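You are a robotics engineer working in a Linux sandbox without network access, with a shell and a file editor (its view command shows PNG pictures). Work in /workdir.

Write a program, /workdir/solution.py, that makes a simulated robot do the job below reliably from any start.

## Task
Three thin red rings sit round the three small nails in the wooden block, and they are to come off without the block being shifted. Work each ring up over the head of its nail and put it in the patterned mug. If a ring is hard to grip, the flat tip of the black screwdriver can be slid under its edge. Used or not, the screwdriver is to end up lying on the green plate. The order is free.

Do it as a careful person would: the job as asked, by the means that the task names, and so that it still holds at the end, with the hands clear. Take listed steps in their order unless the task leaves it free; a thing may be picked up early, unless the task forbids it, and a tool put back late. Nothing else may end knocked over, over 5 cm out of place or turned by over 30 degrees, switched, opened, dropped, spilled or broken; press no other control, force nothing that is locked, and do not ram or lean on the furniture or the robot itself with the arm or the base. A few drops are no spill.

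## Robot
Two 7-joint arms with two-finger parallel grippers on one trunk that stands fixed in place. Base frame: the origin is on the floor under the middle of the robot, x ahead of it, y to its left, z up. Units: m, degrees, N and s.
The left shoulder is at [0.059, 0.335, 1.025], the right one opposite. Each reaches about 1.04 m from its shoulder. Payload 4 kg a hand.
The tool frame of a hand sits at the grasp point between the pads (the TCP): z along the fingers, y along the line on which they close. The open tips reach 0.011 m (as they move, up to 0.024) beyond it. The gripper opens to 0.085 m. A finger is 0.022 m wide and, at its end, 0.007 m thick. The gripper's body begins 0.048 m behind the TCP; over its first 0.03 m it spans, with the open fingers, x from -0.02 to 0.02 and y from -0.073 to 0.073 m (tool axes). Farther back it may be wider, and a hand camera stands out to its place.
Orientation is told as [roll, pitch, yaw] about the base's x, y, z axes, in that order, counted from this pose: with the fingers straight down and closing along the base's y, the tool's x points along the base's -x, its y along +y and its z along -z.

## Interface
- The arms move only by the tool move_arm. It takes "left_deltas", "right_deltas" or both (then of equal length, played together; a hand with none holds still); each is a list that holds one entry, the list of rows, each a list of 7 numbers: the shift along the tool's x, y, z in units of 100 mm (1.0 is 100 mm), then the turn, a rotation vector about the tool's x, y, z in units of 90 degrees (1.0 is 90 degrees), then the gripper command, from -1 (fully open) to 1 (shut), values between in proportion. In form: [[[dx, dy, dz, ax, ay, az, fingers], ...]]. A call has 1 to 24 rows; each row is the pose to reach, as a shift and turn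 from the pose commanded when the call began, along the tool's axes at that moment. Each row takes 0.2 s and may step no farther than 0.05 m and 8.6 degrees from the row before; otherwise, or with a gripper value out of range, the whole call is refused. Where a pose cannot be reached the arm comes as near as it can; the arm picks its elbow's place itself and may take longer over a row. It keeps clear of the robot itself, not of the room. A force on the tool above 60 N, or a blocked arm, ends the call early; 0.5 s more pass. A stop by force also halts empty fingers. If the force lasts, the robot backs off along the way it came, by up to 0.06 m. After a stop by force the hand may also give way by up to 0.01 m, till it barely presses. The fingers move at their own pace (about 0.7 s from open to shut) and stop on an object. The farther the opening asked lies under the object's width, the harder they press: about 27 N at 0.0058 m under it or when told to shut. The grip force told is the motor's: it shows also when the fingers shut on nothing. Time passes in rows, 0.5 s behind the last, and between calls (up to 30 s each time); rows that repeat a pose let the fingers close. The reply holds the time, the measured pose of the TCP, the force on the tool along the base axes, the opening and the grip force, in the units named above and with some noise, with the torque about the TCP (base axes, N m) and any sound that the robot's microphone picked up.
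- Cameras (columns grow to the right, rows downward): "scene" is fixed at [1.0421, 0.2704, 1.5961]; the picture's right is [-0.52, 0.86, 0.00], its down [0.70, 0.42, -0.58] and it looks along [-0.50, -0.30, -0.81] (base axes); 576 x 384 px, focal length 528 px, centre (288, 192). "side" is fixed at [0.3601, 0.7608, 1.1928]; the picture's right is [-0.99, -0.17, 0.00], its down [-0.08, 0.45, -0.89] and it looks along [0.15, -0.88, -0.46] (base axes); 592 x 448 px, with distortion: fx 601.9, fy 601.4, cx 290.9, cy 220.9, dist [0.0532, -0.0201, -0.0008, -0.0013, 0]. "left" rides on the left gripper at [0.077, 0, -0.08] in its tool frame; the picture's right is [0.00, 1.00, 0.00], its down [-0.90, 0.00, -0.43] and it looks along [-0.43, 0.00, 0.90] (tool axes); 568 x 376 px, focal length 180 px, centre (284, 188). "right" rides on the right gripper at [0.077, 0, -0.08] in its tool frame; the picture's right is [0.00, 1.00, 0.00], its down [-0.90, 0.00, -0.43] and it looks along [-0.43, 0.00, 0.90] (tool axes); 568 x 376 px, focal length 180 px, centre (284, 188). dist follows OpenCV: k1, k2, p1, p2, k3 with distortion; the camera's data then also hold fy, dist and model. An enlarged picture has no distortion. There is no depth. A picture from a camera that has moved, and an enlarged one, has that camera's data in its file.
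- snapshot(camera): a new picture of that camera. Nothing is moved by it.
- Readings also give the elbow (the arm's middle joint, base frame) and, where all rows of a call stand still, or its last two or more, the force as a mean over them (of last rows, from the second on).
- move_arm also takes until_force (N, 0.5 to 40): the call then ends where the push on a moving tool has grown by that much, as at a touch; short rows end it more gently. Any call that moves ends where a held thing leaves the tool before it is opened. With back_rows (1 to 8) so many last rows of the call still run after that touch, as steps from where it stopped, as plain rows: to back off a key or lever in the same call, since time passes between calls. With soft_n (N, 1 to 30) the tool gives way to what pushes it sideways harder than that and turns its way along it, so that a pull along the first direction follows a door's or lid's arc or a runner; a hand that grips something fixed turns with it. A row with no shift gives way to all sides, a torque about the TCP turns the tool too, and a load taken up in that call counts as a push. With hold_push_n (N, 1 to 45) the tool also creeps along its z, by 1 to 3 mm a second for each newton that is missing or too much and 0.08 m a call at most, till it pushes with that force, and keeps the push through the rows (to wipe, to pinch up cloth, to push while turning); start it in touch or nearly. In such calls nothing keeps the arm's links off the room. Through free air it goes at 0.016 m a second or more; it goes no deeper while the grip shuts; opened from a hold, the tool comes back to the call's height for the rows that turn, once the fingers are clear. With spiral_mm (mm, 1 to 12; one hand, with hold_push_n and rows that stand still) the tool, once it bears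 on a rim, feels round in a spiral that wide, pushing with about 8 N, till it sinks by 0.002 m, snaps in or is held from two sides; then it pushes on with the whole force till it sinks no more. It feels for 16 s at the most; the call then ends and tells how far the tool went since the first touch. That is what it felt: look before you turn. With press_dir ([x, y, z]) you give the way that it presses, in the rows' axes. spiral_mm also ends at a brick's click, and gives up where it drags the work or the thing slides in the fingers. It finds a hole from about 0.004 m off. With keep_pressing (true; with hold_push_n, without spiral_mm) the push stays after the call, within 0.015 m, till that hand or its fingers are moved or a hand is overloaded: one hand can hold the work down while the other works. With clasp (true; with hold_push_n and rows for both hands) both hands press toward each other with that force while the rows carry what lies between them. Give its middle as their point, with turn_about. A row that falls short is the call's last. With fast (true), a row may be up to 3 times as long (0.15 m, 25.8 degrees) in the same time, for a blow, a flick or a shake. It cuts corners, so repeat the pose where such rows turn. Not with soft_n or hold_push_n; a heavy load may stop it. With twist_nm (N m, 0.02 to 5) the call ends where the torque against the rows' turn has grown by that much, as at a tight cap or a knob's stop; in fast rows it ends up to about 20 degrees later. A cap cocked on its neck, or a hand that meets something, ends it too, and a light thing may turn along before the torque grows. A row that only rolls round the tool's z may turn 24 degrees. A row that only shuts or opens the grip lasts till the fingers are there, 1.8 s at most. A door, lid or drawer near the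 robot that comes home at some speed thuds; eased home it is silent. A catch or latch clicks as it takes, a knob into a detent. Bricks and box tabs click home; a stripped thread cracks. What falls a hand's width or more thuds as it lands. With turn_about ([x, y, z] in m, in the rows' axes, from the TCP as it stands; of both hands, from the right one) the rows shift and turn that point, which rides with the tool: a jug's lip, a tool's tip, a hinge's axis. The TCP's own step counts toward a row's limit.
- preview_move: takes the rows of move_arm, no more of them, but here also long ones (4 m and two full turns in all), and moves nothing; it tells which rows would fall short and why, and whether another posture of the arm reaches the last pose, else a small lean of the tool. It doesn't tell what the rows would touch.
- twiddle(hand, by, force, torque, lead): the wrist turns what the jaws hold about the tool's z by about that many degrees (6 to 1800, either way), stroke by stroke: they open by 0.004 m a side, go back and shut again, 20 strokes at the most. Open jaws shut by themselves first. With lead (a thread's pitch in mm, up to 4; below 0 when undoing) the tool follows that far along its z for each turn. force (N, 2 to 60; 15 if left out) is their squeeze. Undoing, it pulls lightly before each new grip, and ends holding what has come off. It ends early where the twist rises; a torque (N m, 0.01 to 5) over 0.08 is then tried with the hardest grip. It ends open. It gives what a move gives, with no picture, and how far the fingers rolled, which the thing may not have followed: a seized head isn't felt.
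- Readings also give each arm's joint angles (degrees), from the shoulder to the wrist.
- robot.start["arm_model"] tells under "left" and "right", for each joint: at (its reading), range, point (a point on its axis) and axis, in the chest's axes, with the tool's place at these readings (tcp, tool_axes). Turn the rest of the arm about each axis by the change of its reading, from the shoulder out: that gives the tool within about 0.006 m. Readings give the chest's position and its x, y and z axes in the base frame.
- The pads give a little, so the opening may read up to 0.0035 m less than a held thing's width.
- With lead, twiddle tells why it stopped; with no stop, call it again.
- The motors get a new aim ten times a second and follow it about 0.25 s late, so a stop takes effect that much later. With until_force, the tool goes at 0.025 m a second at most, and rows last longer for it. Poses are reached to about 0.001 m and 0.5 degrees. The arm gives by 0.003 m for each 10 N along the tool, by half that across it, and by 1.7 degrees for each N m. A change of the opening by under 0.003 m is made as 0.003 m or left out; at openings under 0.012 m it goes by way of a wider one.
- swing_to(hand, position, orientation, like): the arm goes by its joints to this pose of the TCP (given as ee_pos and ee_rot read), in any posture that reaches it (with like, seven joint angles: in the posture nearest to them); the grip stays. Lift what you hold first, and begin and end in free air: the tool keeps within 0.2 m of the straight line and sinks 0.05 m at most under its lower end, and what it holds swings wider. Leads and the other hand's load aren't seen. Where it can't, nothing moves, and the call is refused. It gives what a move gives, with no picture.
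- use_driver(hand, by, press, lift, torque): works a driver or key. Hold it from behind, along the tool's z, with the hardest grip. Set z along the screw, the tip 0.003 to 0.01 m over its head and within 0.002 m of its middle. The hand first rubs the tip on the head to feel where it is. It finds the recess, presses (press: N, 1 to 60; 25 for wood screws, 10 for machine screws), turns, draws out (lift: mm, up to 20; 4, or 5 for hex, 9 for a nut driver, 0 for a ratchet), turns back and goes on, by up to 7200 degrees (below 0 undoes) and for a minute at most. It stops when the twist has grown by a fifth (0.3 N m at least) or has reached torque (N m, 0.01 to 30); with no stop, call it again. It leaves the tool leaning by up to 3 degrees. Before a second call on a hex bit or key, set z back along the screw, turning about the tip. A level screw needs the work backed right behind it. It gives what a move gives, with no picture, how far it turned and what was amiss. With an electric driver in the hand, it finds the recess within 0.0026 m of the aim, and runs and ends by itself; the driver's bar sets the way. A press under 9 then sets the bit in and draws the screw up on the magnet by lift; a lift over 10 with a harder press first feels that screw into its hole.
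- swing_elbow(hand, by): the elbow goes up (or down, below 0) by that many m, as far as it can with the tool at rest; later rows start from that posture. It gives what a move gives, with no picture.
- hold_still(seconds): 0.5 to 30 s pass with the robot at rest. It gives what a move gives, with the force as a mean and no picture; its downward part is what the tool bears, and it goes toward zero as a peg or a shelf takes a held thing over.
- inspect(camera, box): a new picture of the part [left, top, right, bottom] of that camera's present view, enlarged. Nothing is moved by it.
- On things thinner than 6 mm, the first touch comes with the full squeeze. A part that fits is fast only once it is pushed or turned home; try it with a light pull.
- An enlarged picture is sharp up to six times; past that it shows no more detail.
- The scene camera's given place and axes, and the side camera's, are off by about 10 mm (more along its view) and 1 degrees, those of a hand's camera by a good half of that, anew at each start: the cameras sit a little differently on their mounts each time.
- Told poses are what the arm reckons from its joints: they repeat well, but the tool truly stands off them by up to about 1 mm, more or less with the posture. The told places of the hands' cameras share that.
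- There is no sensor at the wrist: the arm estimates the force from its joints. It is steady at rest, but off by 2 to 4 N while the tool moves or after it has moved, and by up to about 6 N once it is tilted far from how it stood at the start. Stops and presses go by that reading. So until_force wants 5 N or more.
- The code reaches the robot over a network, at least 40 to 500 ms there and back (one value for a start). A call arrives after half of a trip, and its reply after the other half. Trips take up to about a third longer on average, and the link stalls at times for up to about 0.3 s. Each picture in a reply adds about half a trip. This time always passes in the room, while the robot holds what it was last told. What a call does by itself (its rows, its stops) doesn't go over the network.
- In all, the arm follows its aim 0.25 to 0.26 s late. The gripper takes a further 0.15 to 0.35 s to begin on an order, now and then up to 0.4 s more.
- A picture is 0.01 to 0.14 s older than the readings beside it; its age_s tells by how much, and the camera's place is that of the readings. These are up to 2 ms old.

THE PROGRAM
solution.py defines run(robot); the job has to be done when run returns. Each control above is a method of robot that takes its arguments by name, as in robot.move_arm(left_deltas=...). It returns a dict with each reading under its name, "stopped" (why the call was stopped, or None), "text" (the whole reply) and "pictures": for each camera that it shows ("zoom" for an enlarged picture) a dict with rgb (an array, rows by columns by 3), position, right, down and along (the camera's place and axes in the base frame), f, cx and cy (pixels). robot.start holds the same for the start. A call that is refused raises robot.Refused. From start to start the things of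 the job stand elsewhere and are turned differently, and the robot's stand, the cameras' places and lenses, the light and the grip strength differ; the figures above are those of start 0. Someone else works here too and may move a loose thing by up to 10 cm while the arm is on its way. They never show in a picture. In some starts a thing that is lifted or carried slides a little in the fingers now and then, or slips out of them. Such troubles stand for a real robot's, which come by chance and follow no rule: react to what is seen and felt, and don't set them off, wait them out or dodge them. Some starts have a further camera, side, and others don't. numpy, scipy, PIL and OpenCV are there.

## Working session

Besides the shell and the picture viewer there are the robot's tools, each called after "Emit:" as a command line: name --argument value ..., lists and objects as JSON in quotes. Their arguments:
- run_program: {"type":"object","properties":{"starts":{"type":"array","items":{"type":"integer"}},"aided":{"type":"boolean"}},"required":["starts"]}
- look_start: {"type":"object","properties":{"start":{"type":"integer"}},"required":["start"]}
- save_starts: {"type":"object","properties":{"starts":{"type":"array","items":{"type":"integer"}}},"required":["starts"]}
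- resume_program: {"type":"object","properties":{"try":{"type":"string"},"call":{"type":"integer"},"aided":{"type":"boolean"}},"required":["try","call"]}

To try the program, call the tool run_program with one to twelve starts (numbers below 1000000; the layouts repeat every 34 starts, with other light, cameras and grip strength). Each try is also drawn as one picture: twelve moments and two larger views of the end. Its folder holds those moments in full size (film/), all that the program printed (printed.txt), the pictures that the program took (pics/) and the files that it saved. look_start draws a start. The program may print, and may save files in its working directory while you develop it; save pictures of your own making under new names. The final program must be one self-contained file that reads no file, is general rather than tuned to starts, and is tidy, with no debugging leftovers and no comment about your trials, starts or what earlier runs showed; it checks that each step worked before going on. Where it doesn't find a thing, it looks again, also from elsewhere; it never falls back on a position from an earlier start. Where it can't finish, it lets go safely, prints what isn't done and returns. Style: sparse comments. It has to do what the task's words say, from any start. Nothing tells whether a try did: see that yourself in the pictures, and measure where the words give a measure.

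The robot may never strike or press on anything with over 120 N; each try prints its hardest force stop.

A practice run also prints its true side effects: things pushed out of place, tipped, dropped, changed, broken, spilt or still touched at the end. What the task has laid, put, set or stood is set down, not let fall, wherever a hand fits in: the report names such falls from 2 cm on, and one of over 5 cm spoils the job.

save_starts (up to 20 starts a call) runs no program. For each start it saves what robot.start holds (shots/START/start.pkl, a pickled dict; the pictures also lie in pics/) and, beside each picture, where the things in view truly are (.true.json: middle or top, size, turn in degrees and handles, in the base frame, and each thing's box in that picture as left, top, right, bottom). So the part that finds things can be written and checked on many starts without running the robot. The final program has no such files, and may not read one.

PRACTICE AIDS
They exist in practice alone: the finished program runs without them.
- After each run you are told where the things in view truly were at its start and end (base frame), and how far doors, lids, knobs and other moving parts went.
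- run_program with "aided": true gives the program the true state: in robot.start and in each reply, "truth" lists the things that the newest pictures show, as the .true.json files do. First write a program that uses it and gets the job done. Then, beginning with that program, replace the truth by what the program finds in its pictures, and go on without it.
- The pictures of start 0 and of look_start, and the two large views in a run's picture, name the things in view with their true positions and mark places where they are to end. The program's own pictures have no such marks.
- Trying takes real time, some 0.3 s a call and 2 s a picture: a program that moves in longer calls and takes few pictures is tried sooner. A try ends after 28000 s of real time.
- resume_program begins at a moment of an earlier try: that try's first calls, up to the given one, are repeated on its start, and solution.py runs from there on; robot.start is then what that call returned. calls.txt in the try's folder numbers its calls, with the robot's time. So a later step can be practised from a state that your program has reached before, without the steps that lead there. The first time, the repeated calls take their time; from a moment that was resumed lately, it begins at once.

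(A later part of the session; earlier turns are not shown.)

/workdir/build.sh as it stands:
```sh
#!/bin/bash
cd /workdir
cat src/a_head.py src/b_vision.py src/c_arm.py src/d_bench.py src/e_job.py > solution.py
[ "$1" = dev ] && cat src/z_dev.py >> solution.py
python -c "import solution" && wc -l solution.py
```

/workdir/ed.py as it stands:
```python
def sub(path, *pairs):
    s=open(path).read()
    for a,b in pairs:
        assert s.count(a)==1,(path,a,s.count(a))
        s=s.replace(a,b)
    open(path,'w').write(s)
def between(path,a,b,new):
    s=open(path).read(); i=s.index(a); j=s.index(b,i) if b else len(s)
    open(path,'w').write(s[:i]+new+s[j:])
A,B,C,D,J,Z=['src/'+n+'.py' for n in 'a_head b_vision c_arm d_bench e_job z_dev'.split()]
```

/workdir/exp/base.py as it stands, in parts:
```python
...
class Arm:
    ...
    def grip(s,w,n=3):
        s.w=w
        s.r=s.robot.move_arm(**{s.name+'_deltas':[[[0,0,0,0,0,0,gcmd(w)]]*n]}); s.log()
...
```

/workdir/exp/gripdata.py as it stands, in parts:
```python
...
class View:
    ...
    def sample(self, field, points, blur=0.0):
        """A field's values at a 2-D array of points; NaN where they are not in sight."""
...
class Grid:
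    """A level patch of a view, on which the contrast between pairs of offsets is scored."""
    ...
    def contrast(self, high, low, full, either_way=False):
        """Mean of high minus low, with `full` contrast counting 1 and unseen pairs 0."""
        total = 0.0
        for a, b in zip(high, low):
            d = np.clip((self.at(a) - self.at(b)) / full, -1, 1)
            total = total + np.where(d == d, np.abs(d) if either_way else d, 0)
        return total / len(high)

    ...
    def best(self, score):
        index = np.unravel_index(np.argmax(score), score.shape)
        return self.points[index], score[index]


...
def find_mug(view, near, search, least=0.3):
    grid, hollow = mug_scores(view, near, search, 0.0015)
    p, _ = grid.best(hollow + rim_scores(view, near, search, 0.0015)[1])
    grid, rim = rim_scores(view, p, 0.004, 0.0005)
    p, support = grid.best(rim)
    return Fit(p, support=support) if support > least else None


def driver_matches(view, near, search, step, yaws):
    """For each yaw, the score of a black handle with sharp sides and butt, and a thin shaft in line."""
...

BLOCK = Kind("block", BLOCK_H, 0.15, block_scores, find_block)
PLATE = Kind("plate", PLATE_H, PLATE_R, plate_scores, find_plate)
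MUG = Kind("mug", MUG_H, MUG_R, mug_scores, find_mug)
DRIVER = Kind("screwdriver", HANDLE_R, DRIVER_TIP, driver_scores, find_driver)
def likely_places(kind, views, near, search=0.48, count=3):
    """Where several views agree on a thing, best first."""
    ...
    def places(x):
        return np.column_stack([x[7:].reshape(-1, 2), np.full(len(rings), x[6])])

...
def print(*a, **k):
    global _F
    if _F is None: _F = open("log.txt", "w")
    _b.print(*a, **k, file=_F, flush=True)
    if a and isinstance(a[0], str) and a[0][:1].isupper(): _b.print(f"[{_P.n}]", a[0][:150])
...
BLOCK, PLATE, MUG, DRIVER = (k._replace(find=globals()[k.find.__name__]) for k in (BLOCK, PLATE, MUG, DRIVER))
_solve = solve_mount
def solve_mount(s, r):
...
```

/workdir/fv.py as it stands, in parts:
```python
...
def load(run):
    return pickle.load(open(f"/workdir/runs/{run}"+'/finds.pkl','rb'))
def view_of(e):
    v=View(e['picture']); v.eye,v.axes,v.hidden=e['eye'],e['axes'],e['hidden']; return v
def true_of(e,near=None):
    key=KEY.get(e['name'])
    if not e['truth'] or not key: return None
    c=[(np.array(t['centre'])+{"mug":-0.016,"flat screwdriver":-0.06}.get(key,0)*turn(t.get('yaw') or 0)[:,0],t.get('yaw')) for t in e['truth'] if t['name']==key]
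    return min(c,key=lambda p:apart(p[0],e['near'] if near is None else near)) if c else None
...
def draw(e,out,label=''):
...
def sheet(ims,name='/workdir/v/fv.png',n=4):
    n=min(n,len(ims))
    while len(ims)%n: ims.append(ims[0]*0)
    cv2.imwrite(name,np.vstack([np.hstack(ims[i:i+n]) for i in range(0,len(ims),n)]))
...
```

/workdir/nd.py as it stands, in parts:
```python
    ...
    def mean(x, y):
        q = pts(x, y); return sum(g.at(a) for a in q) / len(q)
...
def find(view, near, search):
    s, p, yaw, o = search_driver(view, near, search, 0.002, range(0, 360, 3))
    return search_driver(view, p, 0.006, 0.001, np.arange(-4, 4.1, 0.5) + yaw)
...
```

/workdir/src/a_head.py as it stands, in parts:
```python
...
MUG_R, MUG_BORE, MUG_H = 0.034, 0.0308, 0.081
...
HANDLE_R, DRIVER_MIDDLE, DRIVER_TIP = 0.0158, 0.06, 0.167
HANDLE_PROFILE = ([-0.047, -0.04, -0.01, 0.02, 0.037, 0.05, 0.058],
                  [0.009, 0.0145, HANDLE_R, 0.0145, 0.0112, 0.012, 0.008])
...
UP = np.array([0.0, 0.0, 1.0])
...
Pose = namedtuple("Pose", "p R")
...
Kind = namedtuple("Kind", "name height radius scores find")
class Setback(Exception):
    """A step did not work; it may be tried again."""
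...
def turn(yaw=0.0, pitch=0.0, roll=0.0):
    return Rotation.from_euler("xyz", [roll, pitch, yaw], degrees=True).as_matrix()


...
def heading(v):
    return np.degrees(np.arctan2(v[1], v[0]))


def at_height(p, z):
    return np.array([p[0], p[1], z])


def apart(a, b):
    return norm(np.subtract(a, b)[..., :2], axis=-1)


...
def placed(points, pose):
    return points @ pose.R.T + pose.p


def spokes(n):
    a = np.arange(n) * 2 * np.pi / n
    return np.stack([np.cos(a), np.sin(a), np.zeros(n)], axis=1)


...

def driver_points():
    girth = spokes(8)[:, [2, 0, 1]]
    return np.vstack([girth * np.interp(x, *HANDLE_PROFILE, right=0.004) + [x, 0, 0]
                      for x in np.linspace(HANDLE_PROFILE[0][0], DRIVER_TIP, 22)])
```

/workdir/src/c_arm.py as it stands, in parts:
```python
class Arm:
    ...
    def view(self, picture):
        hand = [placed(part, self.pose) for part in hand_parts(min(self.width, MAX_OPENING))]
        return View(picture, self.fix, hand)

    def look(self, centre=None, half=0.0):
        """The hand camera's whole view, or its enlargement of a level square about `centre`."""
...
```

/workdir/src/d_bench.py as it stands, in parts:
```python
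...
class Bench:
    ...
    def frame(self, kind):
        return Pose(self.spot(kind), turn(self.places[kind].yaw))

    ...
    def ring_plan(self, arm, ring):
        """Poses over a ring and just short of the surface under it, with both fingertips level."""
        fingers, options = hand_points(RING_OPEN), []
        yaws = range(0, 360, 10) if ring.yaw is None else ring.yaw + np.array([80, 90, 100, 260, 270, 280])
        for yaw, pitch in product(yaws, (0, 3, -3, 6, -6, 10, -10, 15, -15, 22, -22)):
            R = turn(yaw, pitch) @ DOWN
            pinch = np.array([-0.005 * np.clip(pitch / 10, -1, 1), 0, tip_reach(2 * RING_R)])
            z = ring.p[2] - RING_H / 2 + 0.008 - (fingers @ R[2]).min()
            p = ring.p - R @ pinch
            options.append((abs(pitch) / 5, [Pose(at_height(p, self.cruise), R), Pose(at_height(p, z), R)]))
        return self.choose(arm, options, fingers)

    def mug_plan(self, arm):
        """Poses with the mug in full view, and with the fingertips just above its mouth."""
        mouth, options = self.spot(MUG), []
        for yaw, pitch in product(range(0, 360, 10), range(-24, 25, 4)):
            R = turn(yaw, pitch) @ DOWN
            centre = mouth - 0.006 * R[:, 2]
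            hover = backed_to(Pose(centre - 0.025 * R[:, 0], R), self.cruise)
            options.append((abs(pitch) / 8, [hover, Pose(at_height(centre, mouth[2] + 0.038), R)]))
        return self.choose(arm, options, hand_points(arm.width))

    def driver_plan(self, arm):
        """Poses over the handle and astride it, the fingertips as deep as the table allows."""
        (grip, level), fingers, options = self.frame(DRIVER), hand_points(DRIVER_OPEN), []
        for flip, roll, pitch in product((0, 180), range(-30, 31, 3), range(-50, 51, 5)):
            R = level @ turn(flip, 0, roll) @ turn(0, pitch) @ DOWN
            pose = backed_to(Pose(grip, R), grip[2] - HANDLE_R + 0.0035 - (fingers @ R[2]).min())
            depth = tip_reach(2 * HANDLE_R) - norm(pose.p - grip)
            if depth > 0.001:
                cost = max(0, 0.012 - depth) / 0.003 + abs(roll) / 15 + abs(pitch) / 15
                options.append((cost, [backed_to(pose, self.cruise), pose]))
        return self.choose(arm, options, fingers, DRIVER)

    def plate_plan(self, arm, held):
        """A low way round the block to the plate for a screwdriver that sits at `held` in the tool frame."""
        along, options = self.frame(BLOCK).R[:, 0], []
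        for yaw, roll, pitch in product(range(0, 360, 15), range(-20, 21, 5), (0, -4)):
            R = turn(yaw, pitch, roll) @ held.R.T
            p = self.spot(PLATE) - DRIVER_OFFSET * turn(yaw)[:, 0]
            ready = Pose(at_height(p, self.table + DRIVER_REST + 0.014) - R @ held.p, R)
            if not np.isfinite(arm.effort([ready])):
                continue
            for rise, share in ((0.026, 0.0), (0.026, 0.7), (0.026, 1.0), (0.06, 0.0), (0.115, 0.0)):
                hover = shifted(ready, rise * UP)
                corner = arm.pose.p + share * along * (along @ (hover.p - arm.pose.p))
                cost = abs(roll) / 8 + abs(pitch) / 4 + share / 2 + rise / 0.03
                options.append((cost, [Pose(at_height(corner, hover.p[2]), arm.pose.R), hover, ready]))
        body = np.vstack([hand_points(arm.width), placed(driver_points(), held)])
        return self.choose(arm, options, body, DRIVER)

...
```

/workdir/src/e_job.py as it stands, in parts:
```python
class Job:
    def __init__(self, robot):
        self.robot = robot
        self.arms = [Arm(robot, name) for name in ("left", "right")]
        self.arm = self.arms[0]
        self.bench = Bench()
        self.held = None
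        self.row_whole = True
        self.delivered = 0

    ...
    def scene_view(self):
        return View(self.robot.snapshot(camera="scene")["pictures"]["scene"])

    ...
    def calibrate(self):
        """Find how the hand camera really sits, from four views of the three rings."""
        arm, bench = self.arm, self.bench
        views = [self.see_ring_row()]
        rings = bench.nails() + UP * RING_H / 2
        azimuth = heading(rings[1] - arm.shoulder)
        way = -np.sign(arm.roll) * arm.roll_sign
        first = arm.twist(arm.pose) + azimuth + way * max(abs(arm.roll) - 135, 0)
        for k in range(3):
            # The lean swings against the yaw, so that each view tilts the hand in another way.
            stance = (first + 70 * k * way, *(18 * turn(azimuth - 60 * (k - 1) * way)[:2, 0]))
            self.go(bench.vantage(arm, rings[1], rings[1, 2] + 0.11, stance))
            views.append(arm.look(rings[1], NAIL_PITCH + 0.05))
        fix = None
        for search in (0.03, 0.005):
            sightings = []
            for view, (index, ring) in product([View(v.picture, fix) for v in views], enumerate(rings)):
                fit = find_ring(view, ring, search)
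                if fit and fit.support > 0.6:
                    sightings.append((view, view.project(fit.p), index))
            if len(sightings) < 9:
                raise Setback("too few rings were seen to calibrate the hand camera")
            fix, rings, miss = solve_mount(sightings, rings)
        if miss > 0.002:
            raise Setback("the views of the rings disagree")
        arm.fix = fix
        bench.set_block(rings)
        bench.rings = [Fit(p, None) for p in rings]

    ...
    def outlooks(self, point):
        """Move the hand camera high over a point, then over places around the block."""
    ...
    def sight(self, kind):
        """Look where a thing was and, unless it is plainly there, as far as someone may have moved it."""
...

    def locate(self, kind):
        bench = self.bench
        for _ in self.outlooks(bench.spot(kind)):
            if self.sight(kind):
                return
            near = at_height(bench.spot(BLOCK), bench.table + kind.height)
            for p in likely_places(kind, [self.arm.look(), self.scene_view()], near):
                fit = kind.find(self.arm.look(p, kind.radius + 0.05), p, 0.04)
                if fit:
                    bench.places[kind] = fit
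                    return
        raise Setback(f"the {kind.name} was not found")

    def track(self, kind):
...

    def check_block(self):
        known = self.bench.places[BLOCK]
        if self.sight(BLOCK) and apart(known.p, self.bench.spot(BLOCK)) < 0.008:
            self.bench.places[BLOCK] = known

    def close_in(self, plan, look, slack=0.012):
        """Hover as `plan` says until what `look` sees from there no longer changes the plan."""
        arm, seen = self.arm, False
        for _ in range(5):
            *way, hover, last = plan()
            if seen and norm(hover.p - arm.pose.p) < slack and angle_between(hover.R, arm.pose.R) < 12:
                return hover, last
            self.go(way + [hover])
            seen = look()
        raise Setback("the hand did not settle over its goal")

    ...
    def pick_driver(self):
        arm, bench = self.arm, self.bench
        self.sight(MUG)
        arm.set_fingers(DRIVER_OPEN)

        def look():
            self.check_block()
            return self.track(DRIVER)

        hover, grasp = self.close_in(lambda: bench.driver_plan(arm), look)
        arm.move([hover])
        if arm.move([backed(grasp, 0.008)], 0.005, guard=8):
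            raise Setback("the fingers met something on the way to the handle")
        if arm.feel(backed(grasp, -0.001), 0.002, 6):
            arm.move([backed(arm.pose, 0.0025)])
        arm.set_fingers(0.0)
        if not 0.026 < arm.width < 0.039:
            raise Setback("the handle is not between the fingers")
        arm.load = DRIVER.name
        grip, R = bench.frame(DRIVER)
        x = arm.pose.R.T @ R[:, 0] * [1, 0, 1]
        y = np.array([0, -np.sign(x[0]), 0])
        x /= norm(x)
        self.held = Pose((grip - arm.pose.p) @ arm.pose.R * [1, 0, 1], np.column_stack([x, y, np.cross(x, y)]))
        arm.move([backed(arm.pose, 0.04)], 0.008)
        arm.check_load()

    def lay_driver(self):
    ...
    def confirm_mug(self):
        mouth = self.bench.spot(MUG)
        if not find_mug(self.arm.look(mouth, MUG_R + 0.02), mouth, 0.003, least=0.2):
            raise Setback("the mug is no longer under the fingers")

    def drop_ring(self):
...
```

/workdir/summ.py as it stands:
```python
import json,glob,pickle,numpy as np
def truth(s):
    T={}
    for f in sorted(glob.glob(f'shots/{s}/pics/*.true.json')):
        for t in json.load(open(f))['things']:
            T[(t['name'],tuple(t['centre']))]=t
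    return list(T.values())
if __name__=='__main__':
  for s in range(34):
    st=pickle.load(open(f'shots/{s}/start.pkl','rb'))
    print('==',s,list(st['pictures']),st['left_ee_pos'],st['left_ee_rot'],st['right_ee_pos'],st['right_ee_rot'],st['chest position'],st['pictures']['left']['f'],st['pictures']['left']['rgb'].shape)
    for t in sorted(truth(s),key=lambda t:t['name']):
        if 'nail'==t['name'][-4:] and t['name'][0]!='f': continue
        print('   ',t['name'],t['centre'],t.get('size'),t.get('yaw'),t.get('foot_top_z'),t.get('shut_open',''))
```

View /workdir/v/fv.png

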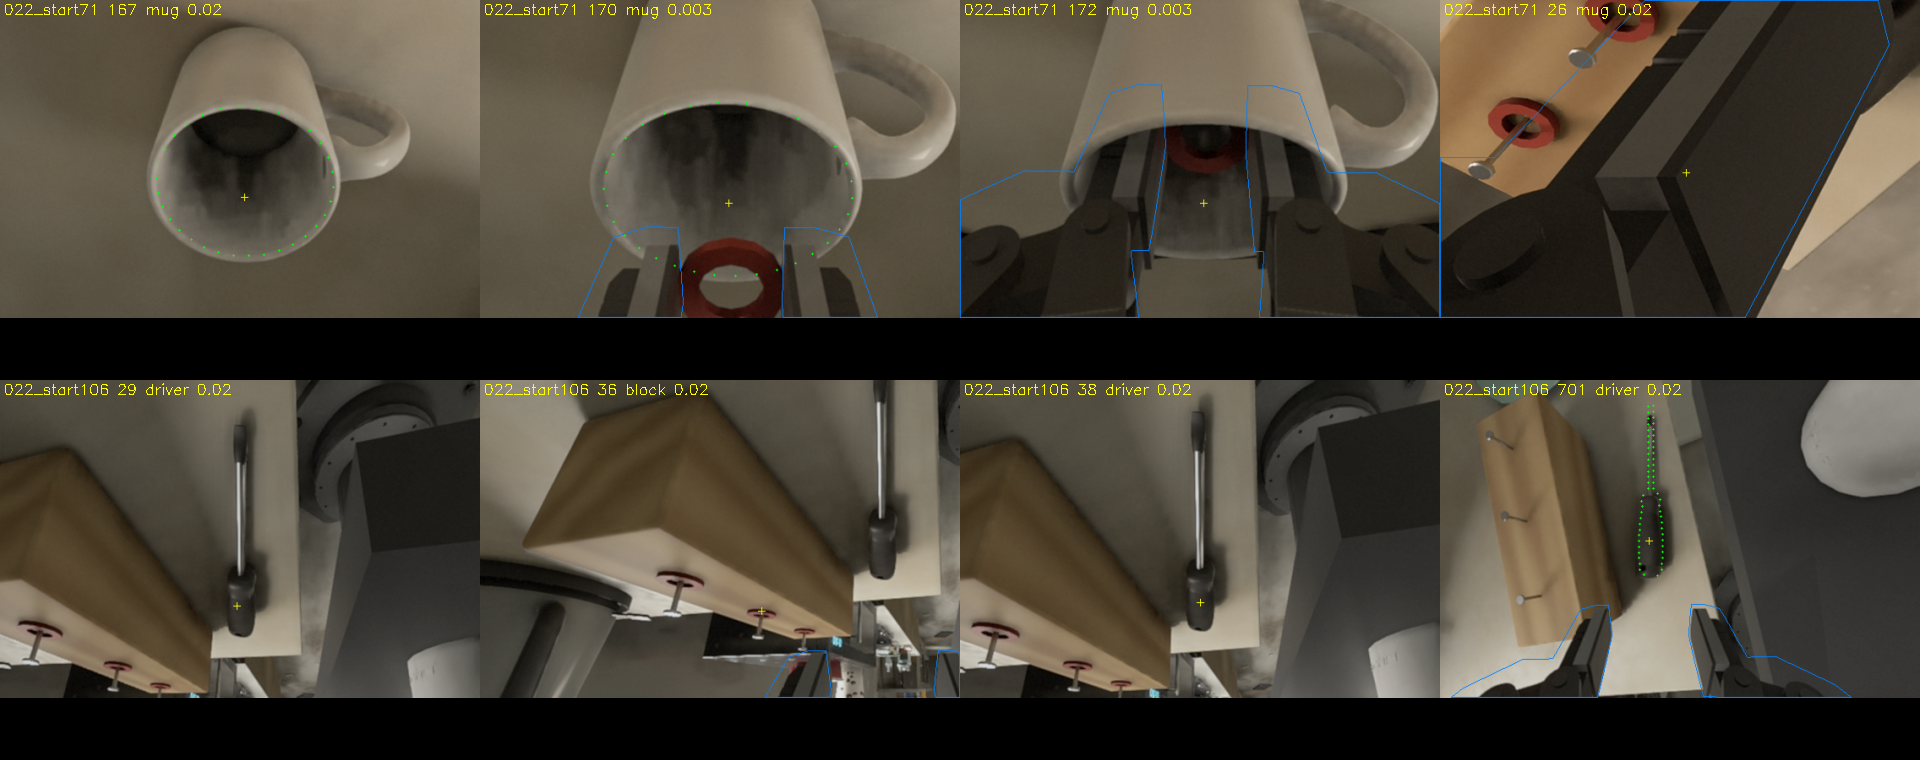

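```bash
cd /workdir && cat t3.py; python - <<'EOF'
from fv import *
L=load('022_start71')
print([(e['n'],e['name'],np.round(e['near'],3).tolist()) for e in L if e['name']=='find_mug'][:2])
print([(e['n'],e['name'],np.round(e['near'],3).tolist(), e['out'] and round(e['out'][3],2)) for e in L if e['name']=='find_mug' and 158<e['n']<166])
EOF
python - <<'EOF'
import cv2,numpy as np
d='/workdir/runs/022_start71/pics/'
import os; print(sorted(os.listdir(d))[:16])
ims=[cv2.imread(d+n) for n in ('001_left.png','002_right.png','003_scene.png')]
cv2.imwrite('/workdir/v/a.png',np.hstack([cv2.resize(i,(576,384)) for i in ims]))
EOF
```

```text
import sys,time
exec(open('src/a_head.py').read()+open('src/b_vision.py').read())
from summ import *
import os
bad=0
for s in sorted(int(a) for a in os.listdir('shots')):
    st=pickle.load(open(f'shots/{s}/start.pkl','rb'))
    T={t['name']:t for t in truth(s)}
    views=[View(st['pictures']['scene'])]
    for h in ['left','right']:
        pose=Pose(np.array(st[h+'_ee_pos']),turn(*st[h+'_ee_rot'][::-1])@DOWN)
        views.append(View(st['pictures'][h],None,[placed(p,pose) for p in hand_parts(0.085)]))
    rows=[find_ring_row(v) for v in views]
    bc=np.array(T['blocking with nails']['centre']);bc[2]=0.749
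    o=f'{s:3d} '+' '.join('none' if r is None else str(np.round((r[1]-bc)*1000).astype(int)) for r in rows)
    c=np.median([r[1] for r in rows if r is not None],axis=0); tz=c[2]-0.091
    def tr(n,off):
        t=T[n];a=np.radians(t['yaw']);return np.array(t['centre'])+off*np.array([np.cos(a),np.sin(a),0])
    t0=time.time()
    for n,f,z,off in (('plate',PLATE,PLATE_H,0),('mug',MUG,MUG_H,-0.016),('flat screwdriver',DRIVER,HANDLE_R,-0.06)):
        P=likely_places(f,views,at_height(c,tz+z),0.48)
        e=[int(apart(p,tr(n,off))*1000) for p in P]
        o+=f' | {n[:5]} {e[0]}'+(f' BAD {e}' if e[0]>35 else '')
    print(o,round(time.time()-t0,1))
[(26, 'find_mug', [0.438, 0.051, 0.739]), (27, 'find_mug', [0.438, 0.051, 0.739])]
[(160, 'find_mug', [0.438, 0.051, 0.742], None), (161, 'find_mug', [0.438, 0.051, 0.742], None), (164, 'find_mug', [0.741, 0.094, 0.742], np.float32(0.73))]
['000_left.json', '000_left.png', '000_right.json', '000_right.png', '000_scene.json', '000_scene.png', '000_side.json', '000_side.png', '001_left.json', '001_left.png', '002_right.json', '002_right.png', '003_scene.json', '003_scene.png', '009_zoom.json', '009_zoom.png']
```

View /workdir/v/a.png

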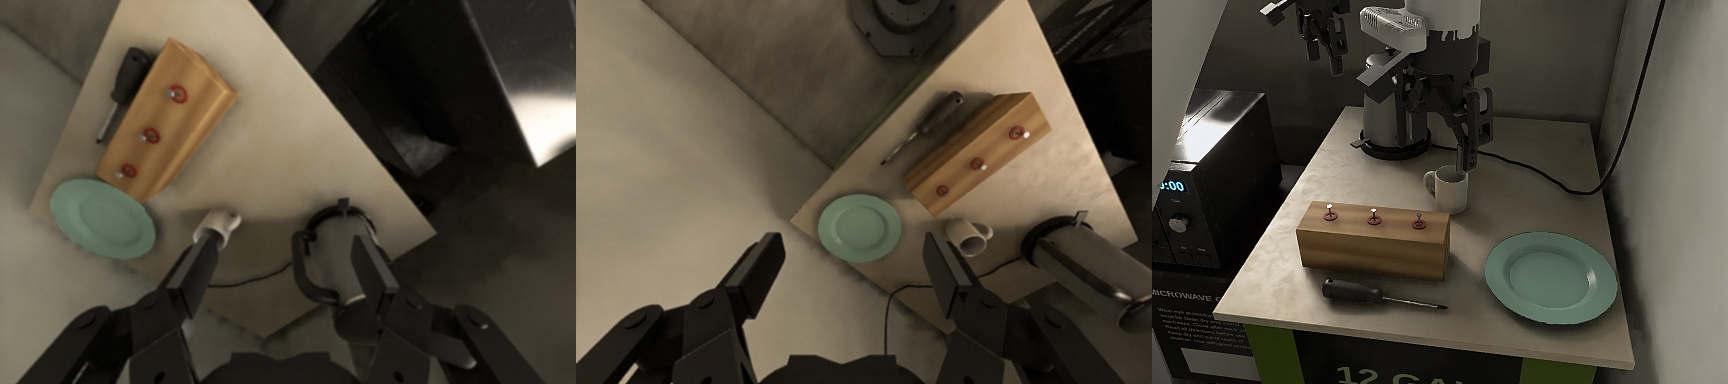

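```bash
cd /workdir && cat > t20.py <<'EOF'
from fv import *
import glob,time
ims=[]
for f in sorted(glob.glob('runs/02[2-9]*/grip.pkl')):
  for e in pickle.load(open(f,'rb')):
    v=view_of(e); near,yaw=e['near'],e['yaw']
    e['name']='find_driver'
    tr=true_of(e); s_true=None if tr is None else (tr[0]-near)@turn(yaw)[:,0]
    t=time.time()
    (grid,score),=driver_matches(v,near,0.11,0.002,[yaw])
    loc=(grid.points-near)@turn(yaw)
    score=np.where(np.abs(loc[...,1])<0.006,score,-1)
    p,sc=grid.best(score); s=(p-near)@turn(yaw)[:,0]
    other=score[np.abs(loc[...,0]-s)>0.02].max(); here=score[np.abs(loc[...,0])<0.01].max()
    print(f[5:18],'true',s_true and round(s_true*1000),'found',round(s*1000),'score %.2f other %.2f here %.2f'%(sc,other,here),'w',e['width'],round(time.time()-t,1))
    ims.append(draw(e,(p,yaw),f[5:17]))
sheet(ims)
EOF
python t20.py
```

```text
022_start101/ true -4 found -1 score 0.63 other 0.47 here 0.63 w 0.0329 0.1
022_start106/ true -4 found -10 score 0.63 other 0.45 here 0.62 w 0.0345 0.1
022_start62/g true 1 found -7 score 0.59 other 0.48 here 0.59 w 0.0341 0.1
022_start69/g true 0 found -9 score 0.53 other 0.47 here 0.53 w 0.0332 0.1
022_start70/g true 4 found -4 score 0.51 other 0.46 here 0.51 w 0.0333 0.1
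022_start71/g true 1 found -7 score 0.61 other 0.43 here 0.61 w 0.0345 0.1
022_start73/g true -3 found 8 score 0.57 other 0.50 here 0.57 w 0.0331 0.1
022_start80/g true -3 found -20 score 0.36 other 0.29 here 0.30 w 0.0333 0.1
022_start82/g true -52 found -56 score 0.62 other 0.37 here 0.13 w 0.0272 0.1
022_start84/g true 80 found 36 score 0.05 other 0.04 here 0.04 w 0.0 0.1
```

View /workdir/v/fv.png

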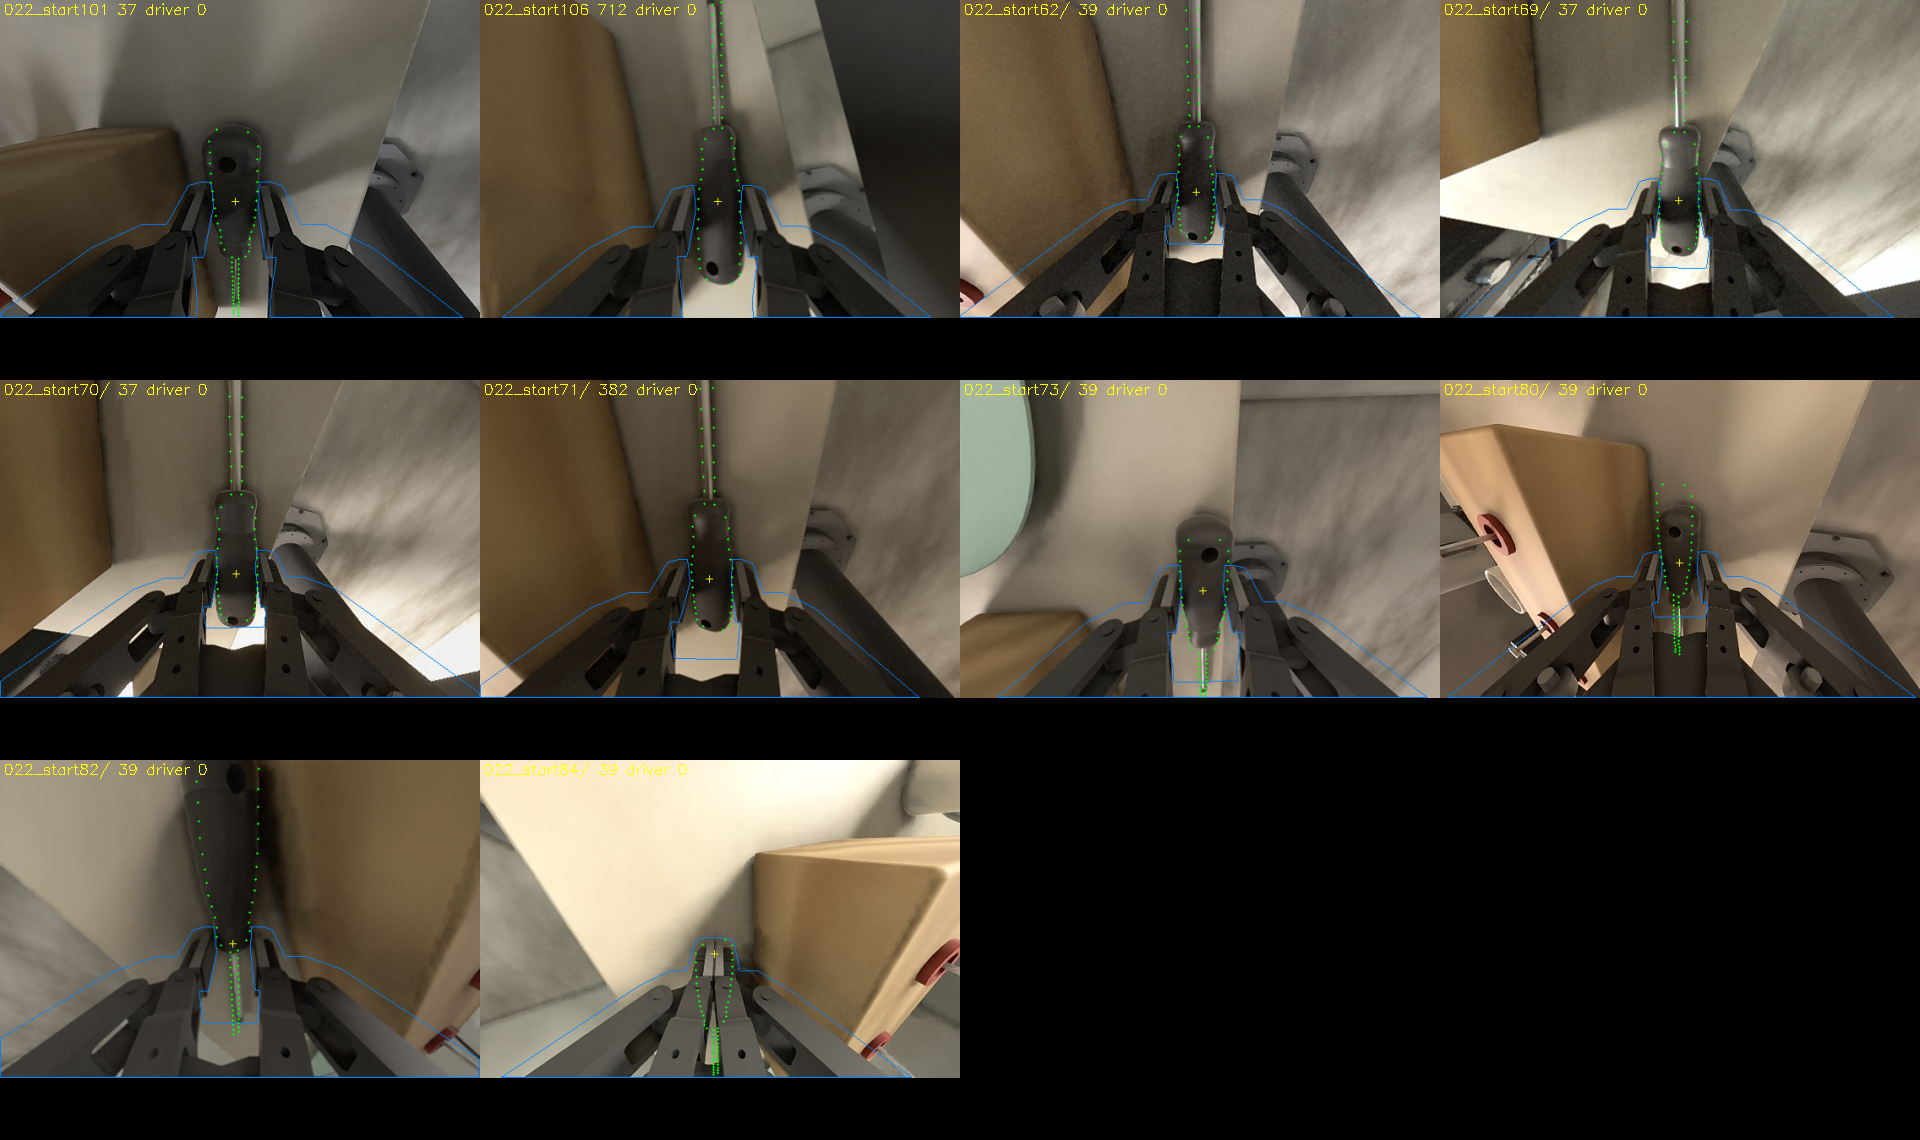

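```bash
cd /workdir && cat > t20.py <<'EOF'
from fv import *
import glob,time
def handle_ends_at(view, end, way):
    def black(along, *across):
        points = [[end + x * way + y * np.cross(UP, way) for y in across] for x in along + np.linspace(-0.005, 0.005, 9)]
        return np.mean(view.sample(view.black, np.array(points), 0.001))
    return np.array([black(-0.016, -0.006, 0.006) - other for other in (black(0.016, -0.007, 0.007), black(-0.016, -0.022), black(-0.016, 0.022))])
for f in sorted(glob.glob('runs/02[2-9]*/grip.pkl')):
  for e in pickle.load(open(f,'rb')):
    v=view_of(e); near,yaw=e['near'],e['yaw']
    ax=turn(yaw)[:,0]; sg=np.sign(ax@e['pose'][1][:,0])
    end=near+ax*HANDLE_PROFILE[0][0 if sg<0 else -1]
    print(f[5:18],int(sg),np.round(handle_ends_at(v,end,sg*ax),2),' '.join('%5.2f'%handle_ends_at(v,end+d*sg*ax,sg*ax).min() for d in (-0.03,-0.02,-0.01,-0.005,0,0.005,0.01,0.02,0.03,0.04)))
EOF
python t20.py
```

```text
022_start101/ -1 [1.55 1.18 0.86]   nan   nan   nan   nan  0.86  0.63  0.62  0.39 -0.01   nan
022_start106/ 1 [0.86 0.67 0.79]   nan  0.45  0.68  0.66  0.67  0.71  0.68  0.27  0.07  0.05
022_start62/g 1 [0.64 0.87 0.46]   nan   nan  0.66  0.58  0.46  0.46  0.58  0.34  0.14   nan
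022_start69/g 1 [0.67 0.5  1.15]   nan   nan -0.13  0.26  0.50  0.60  0.58 -0.20 -0.23   nan
022_start70/g 1 [0.84 1.   1.01]   nan   nan  0.69  0.83  0.84  0.87  0.91  0.57   nan   nan
022_start71/g 1 [0.61 0.77 0.5 ]   nan   nan  0.67  0.60  0.50  0.57  0.69  0.33  0.17   nan
022_start73/g -1 [1.87 0.7  1.61]   nan   nan   nan   nan  0.70  0.46  0.46  0.21 -0.45   nan
022_start80/g -1 [1.56 1.3  0.87]   nan   nan   nan  0.60  0.87  0.60  0.28  0.10 -0.29 -0.34
022_start82/g -1 [0.18 0.72 1.14]   nan   nan   nan  0.13  0.18  0.20  0.19  0.01   nan   nan
022_start84/g -1 [ 0.64 -0.22  0.51]   nan   nan   nan -0.12 -0.22 -0.34 -0.43 -0.70 -0.72 -0.17
```

```bash
cd /workdir && for f in runs/01[3-8]*/log.txt runs/02[0-2]*/log.txt; do grep -h "mount" $f | awk 'NR%2==0' | sed -E 's/.*rings \[\[[^,]*, [^,]*, ([0-9.]*)\].*miss (.*)/\1(\2)/' | tr '\n' ' '; done | fold -w 200; echo; grep -h "find_mug s=0.003" runs/01[6-8]*/log.txt runs/020*/log.txt | sed -E 's/.*sup=([0-9.]*).*/\1/;s/.*None.*/None/' | tr '\n' ' ' | fold -w 200; echo; grep -h "_plan" runs/01[6-8]*/log.txt runs/020*/log.txt | grep -v "rest_plan\|plate_plan" | awk '{print $1}' | sort | uniq -c
```

```text
0.749(0.28) 0.7501(0.11) 0.7485(0.25) 0.7491(0.13) 0.7492(0.24) 0.7489(0.48) 0.7486(0.16) 0.7491(0.19) 0.749(0.45) 0.7461(0.2) 0.7486(0.18) 0.7498(0.19) 0.749(0.15) 0.7487(0.33) 0.7481(0.29) 0.7489(0.
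25) 0.7487(0.17) 0.7491(0.24) 0.7485(0.24) 0.7498(0.26) 0.748(0.16) 0.751(0.31) 0.7494(0.22) 0.7494(0.25) 0.7484(0.15) 0.7503(0.21) 0.7484(0.49) 0.7488(0.42) 0.7503(0.49) 0.7478(0.34) 0.7495(0.19) 0.7
493(0.16) 0.7479(0.18) 0.749(0.28) 0.7488(0.17) 0.7493(0.14) 0.7504(0.27) 0.7499(0.2) 0.7499(0.22) 0.7483(0.53) 0.7485(0.34) 0.7485(0.25) 0.7489(0.2) 0.7492(0.19) 0.7491(0.23) 0.7492(0.15) 0.749(0.2) 
0.7488(0.16) 0.7495(0.14) 0.7495(0.18) 0.7496(0.15) 0.748(0.3) 0.7486(0.34) 0.7496(0.21) 0.749(0.18) 0.7486(0.21) 0.7504(0.16) 0.7488(0.21) 0.7506(0.2) 0.7481(0.24) 0.7493(0.38) 0.7491(0.35) 0.7503(0.
24) 0.7485(0.2) 0.7492(0.22) 0.7488(0.19) 0.7482(0.16) 0.7488(0.19) 0.749(0.32) 0.7479(0.31) 0.7485(0.19) 0.7514(0.33) 0.7488(0.12) 0.7492(0.19) 0.7507(0.34) 0.7489(0.36) 
0.51 0.39 0.49 0.40 0.50 0.37 0.45 0.33 0.46 0.31 0.45 0.35 0.47 0.40 0.48 0.42 0.48 0.42 0.43 0.43 0.43 0.41 0.44 0.44 0.58 0.46 0.58 0.46 0.57 0.46 0.57 0.40 0.55 0.40 0.54 0.37 0.58 0.42 0.60 0.44 
0.59 0.42 0.49 0.37 0.49 0.39 0.50 0.40 0.52 0.42 0.52 0.39 0.51 0.38 0.61 0.48 0.57 0.46 0.56 0.48 0.52 0.40 0.51 0.37 0.50 0.40 0.51 0.39 0.51 0.38 0.51 0.37 0.53 0.39 0.52 0.36 0.52 0.43 0.51 0.45 
0.51 0.44 0.51 0.44 0.45 0.29 0.46 0.31 0.42 0.32 0.56 0.36 0.54 0.39 0.56 0.38 
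     57 driver_plan:
    136 mug_plan:
    170 ring_plan:
```

```bash
cd /workdir && python - <<'EOF'
from ed import *
sub(A, ('''def driver_points():
    girth = spokes(8)[:, [2, 0, 1]]
    return np.vstack([girth * np.interp(x, *HANDLE_PROFILE, right=0.004) + [x, 0, 0]
                      for x in np.linspace(HANDLE_PROFILE[0][0], DRIVER_TIP, 22)])
''', '''def driver_points(slide):
    """Surface points of a screwdriver that may have slid this far along itself."""
    girth = spokes(8)[:, [2, 0, 1]]
    return np.vstack([girth * np.interp(x, *HANDLE_PROFILE, right=0.004) + [x, 0, 0]
                      for x in np.linspace(HANDLE_PROFILE[0][0] - slide, DRIVER_TIP + slide, 26)])
'''))
sub(B, ('''BLOCK = Kind(''', '''def handle_ends_at(view, end, way):
    """Whether the black of the handle stops near this point, going this way."""
    grid = Grid(view, view.black, end, 0, 0.025, 0.001)
    beyond = np.array([x * way + y * np.cross(UP, way)
                       for x in np.linspace(0.011, 0.021, 6) for y in (-0.006, 0.006)])
    return grid.contrast(-beyond, beyond, 1.0).item() > 0.4


BLOCK = Kind('''))
sub(D, ("placed(driver_points(), held)", "placed(driver_points(0.02), held)"),
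       ("range(-50, 51, 5)", "range(-15, 51, 5)"),
       ("range(-24, 25, 4)", "range(-8, 25, 4)"),
       ("(0, 3, -3, 6, -6, 10, -10, 15, -15, 22, -22)", "(-10, -6, -3, 0, 3, 6, 10, 15, 22)"))
sub(J, ('''        self.held = None
''', '''        self.held = None
        self.doubted = np.zeros(3)
'''),
('''        for k in range(3):
            # The lean''', '''        for k in range(3):
            if not bench.places[MUG].support:
                self.scan(MUG)
            # The lean'''),
('''    def locate(self, kind):
        bench = self.bench
        for _ in self.outlooks(bench.spot(kind)):
            if self.sight(kind):
                return
            near = at_height(bench.spot(BLOCK), bench.table + kind.height)
            for p in likely_places(kind, [self.arm.look(), self.scene_view()], near):
                fit = kind.find(self.arm.look(p, kind.radius + 0.05), p, 0.04)
                if fit:
                    bench.places[kind] = fit
                    return
        raise Setback(f"the {kind.name} was not found")
''', '''    def scan(self, kind):
        """Look for a thing where it was, then all over the table, without moving."""
        bench = self.bench
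        if self.sight(kind):
            return True
        near = at_height(bench.spot(BLOCK), bench.table + kind.height)
        for p in likely_places(kind, [self.arm.look(), self.scene_view()], near):
            fit = kind.find(self.arm.look(p, kind.radius + 0.05), p, 0.04)
            if fit:
                bench.places[kind] = fit
                return True
        return False

    def locate(self, kind):
        if not any(self.scan(kind) for _ in self.outlooks(self.bench.spot(kind))):
            raise Setback(f"the {kind.name} was not found")
'''),
('''    def check_block(self):''', '''    def confirm(self, kind, seen):
        """Break off if a thing is missed at close range, unless that very place was checked since."""
        spot = self.bench.spot(kind)
        if not seen and apart(spot, self.doubted) > 0.008:
            self.doubted = spot
            raise Setback(f"the {kind.name} is no longer where it was")

    def check_block(self):'''),
('''        for _ in range(5):
            *way, hover, last = plan()''', '''        for attempt in range(5):
            *way, hover, last = plan()'''),
('''            seen = look()
''', '''            seen = attempt > 2 or look()
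'''),
('''        arm.load = DRIVER.name
        grip, R = bench.frame(DRIVER)
        x = arm.pose.R.T @ R[:, 0] * [1, 0, 1]
        y = np.array([0, -np.sign(x[0]), 0])
        x /= norm(x)
        self.held = Pose((grip - arm.pose.p) @ arm.pose.R * [1, 0, 1], np.column_stack([x, y, np.cross(x, y)]))
''', '''        grip, R = bench.frame(DRIVER)
        x = arm.pose.R.T @ R[:, 0] * [1, 0, 1]
        x, y = x / norm(x), np.array([0, -np.sign(x[0]), 0])
        near_end = grip + R[:, 0] * HANDLE_PROFILE[0][-1 if x[0] > 0 else 0]
        self.confirm(DRIVER, handle_ends_at(arm.look(), near_end, np.sign(x[0]) * R[:, 0]))
        arm.load = DRIVER.name
        self.held = Pose((grip - arm.pose.p) @ arm.pose.R * [1, 0, 1], np.column_stack([x, y, np.cross(x, y)]))
'''),
('''        if not find_mug(self.arm.look(mouth, MUG_R + 0.02), mouth, 0.003, least=0.2):
            raise Setback("the mug is no longer under the fingers")
''', '''        self.confirm(MUG, find_mug(self.arm.look(mouth, MUG_R + 0.02), mouth, 0.003, least=0.2))
'''))
sub(Z, ('_solve = solve_mount', '''_hea = handle_ends_at
def handle_ends_at(view, end, way):
    grid = Grid(view, view.black, end, 0, 0.025, 0.001)
    beyond = np.array([x * way + y * np.cross(UP, way) for x in np.linspace(0.011, 0.021, 6) for y in (-0.006, 0.006)])
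    print(f"  [{_P.n}] handle_end {grid.contrast(-beyond, beyond, 1.0).item():.2f}")
    return _hea(view, end, way)
_solve = solve_mount'''))
EOF
cat > t20.py <<'EOF'
from fv import *
import glob,time
def val(view,end,way):
    grid = Grid(view, view.black, end, 0, 0.025, 0.001)
    beyond = np.array([x * way + y * np.cross(UP, way) for x in np.linspace(0.011, 0.021, 6) for y in (-0.006, 0.006)])
    return grid.contrast(-beyond, beyond, 1.0).item()
for f in sorted(glob.glob('runs/02[2-9]*/grip.pkl')):
  for e in pickle.load(open(f,'rb')):
    v=view_of(e); near,yaw=e['near'],e['yaw']
    ax=turn(yaw)[:,0]; sg=np.sign(ax@e['pose'][1][:,0])
    end=near+ax*HANDLE_PROFILE[0][0 if sg<0 else -1]
    print(f[5:18],int(sg),handle_ends_at(v,end,sg*ax),' '.join('%5.2f'%val(v,end+d*sg*ax,sg*ax) for d in (-0.04,-0.03,-0.02,-0.01,-0.005,0,0.005,0.01,0.02,0.03,0.04)))
EOF
python t20.py; ./build.sh dev
```

```text
022_start101/ -1 True -0.11 -0.07  0.28  0.91  0.99  1.00  1.00  1.00  0.74  0.25  0.02
022_start106/ 1 True  0.34  0.35  0.40  0.72  0.76  0.77  0.81  0.74  0.28  0.11  0.15
022_start62/g 1 True  0.45  0.48  0.24  0.54  0.66  0.59  0.59  0.64  0.36  0.06  0.04
022_start69/g 1 True  0.62  0.26  0.12  0.70  0.78  0.63  0.55  0.49 -0.30 -0.33 -0.00
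022_start70/g 1 True  0.23  0.21  0.17  0.66  0.78  0.77  0.81  0.84  0.49  0.18  0.00
022_start71/g 1 True  0.53  0.56  0.32  0.60  0.60  0.49  0.53  0.58  0.23  0.10  0.02
022_start73/g -1 True -0.06 -0.18  0.30  0.88  0.99  1.00  1.00  1.00  0.82  0.31  0.12
022_start80/g -1 True  0.08 -0.20  0.27  0.73  0.95  0.97  0.92  0.90  0.63  0.26  0.20
022_start82/g -1 False -0.73  0.18  0.10  0.15  0.12  0.15  0.20  0.19 -0.00 -0.32 -0.01
022_start84/g -1 True  0.00  0.00  0.05  0.63  0.71  0.65  0.57  0.46  0.13 -0.07 -0.14
1262 solution.py
```

```bash
cd /workdir && python - <<'EOF'
from ed import *
between(B, 'def handle_ends_at(', 'BLOCK = Kind(', '''def driver_slide(view, grip, yaw):
    """How far a gripped screwdriver lies, along itself, from where it is taken to be."""
    grid, score = next(driver_matches(view, grip, 0.1, 0.002, [yaw]))
    aside = np.abs((grid.points - grip) @ turn(yaw)[:, 1]) > 0.006
    return apart(grid.best(score - aside)[0], grip)


''')
sub(J, ('''        grip, R = bench.frame(DRIVER)
        x = arm.pose.R.T @ R[:, 0] * [1, 0, 1]
        x, y = x / norm(x), np.array([0, -np.sign(x[0]), 0])
        near_end = grip + R[:, 0] * HANDLE_PROFILE[0][-1 if x[0] > 0 else 0]
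        self.confirm(DRIVER, handle_ends_at(arm.look(), near_end, np.sign(x[0]) * R[:, 0]))
        arm.load = DRIVER.name
''', '''        grip, R = bench.frame(DRIVER)
        self.confirm(DRIVER, driver_slide(arm.look(), grip, heading(R[:, 0])) < 0.018)
        x = arm.pose.R.T @ R[:, 0] * [1, 0, 1]
        x, y = x / norm(x), np.array([0, -np.sign(x[0]), 0])
        arm.load = DRIVER.name
'''))
between(Z, '_hea = ', '_solve = solve_mount', '''_ds = driver_slide
def driver_slide(view, grip, yaw):
    out = _ds(view, grip, yaw); print(f"  [{_P.n}] driver_slide {out:.4f}")
    _pickle.dump([dict(n=_P.n, name="grip", picture=view.picture, eye=view.eye, axes=view.axes, hidden=view.hidden, near=grip, yaw=yaw, search=0, truth=_P.truth, out=None)], open("grip.pkl", "wb"))
    return out
''')
EOF
./build.sh dev
```

```text
1259 solution.py
```

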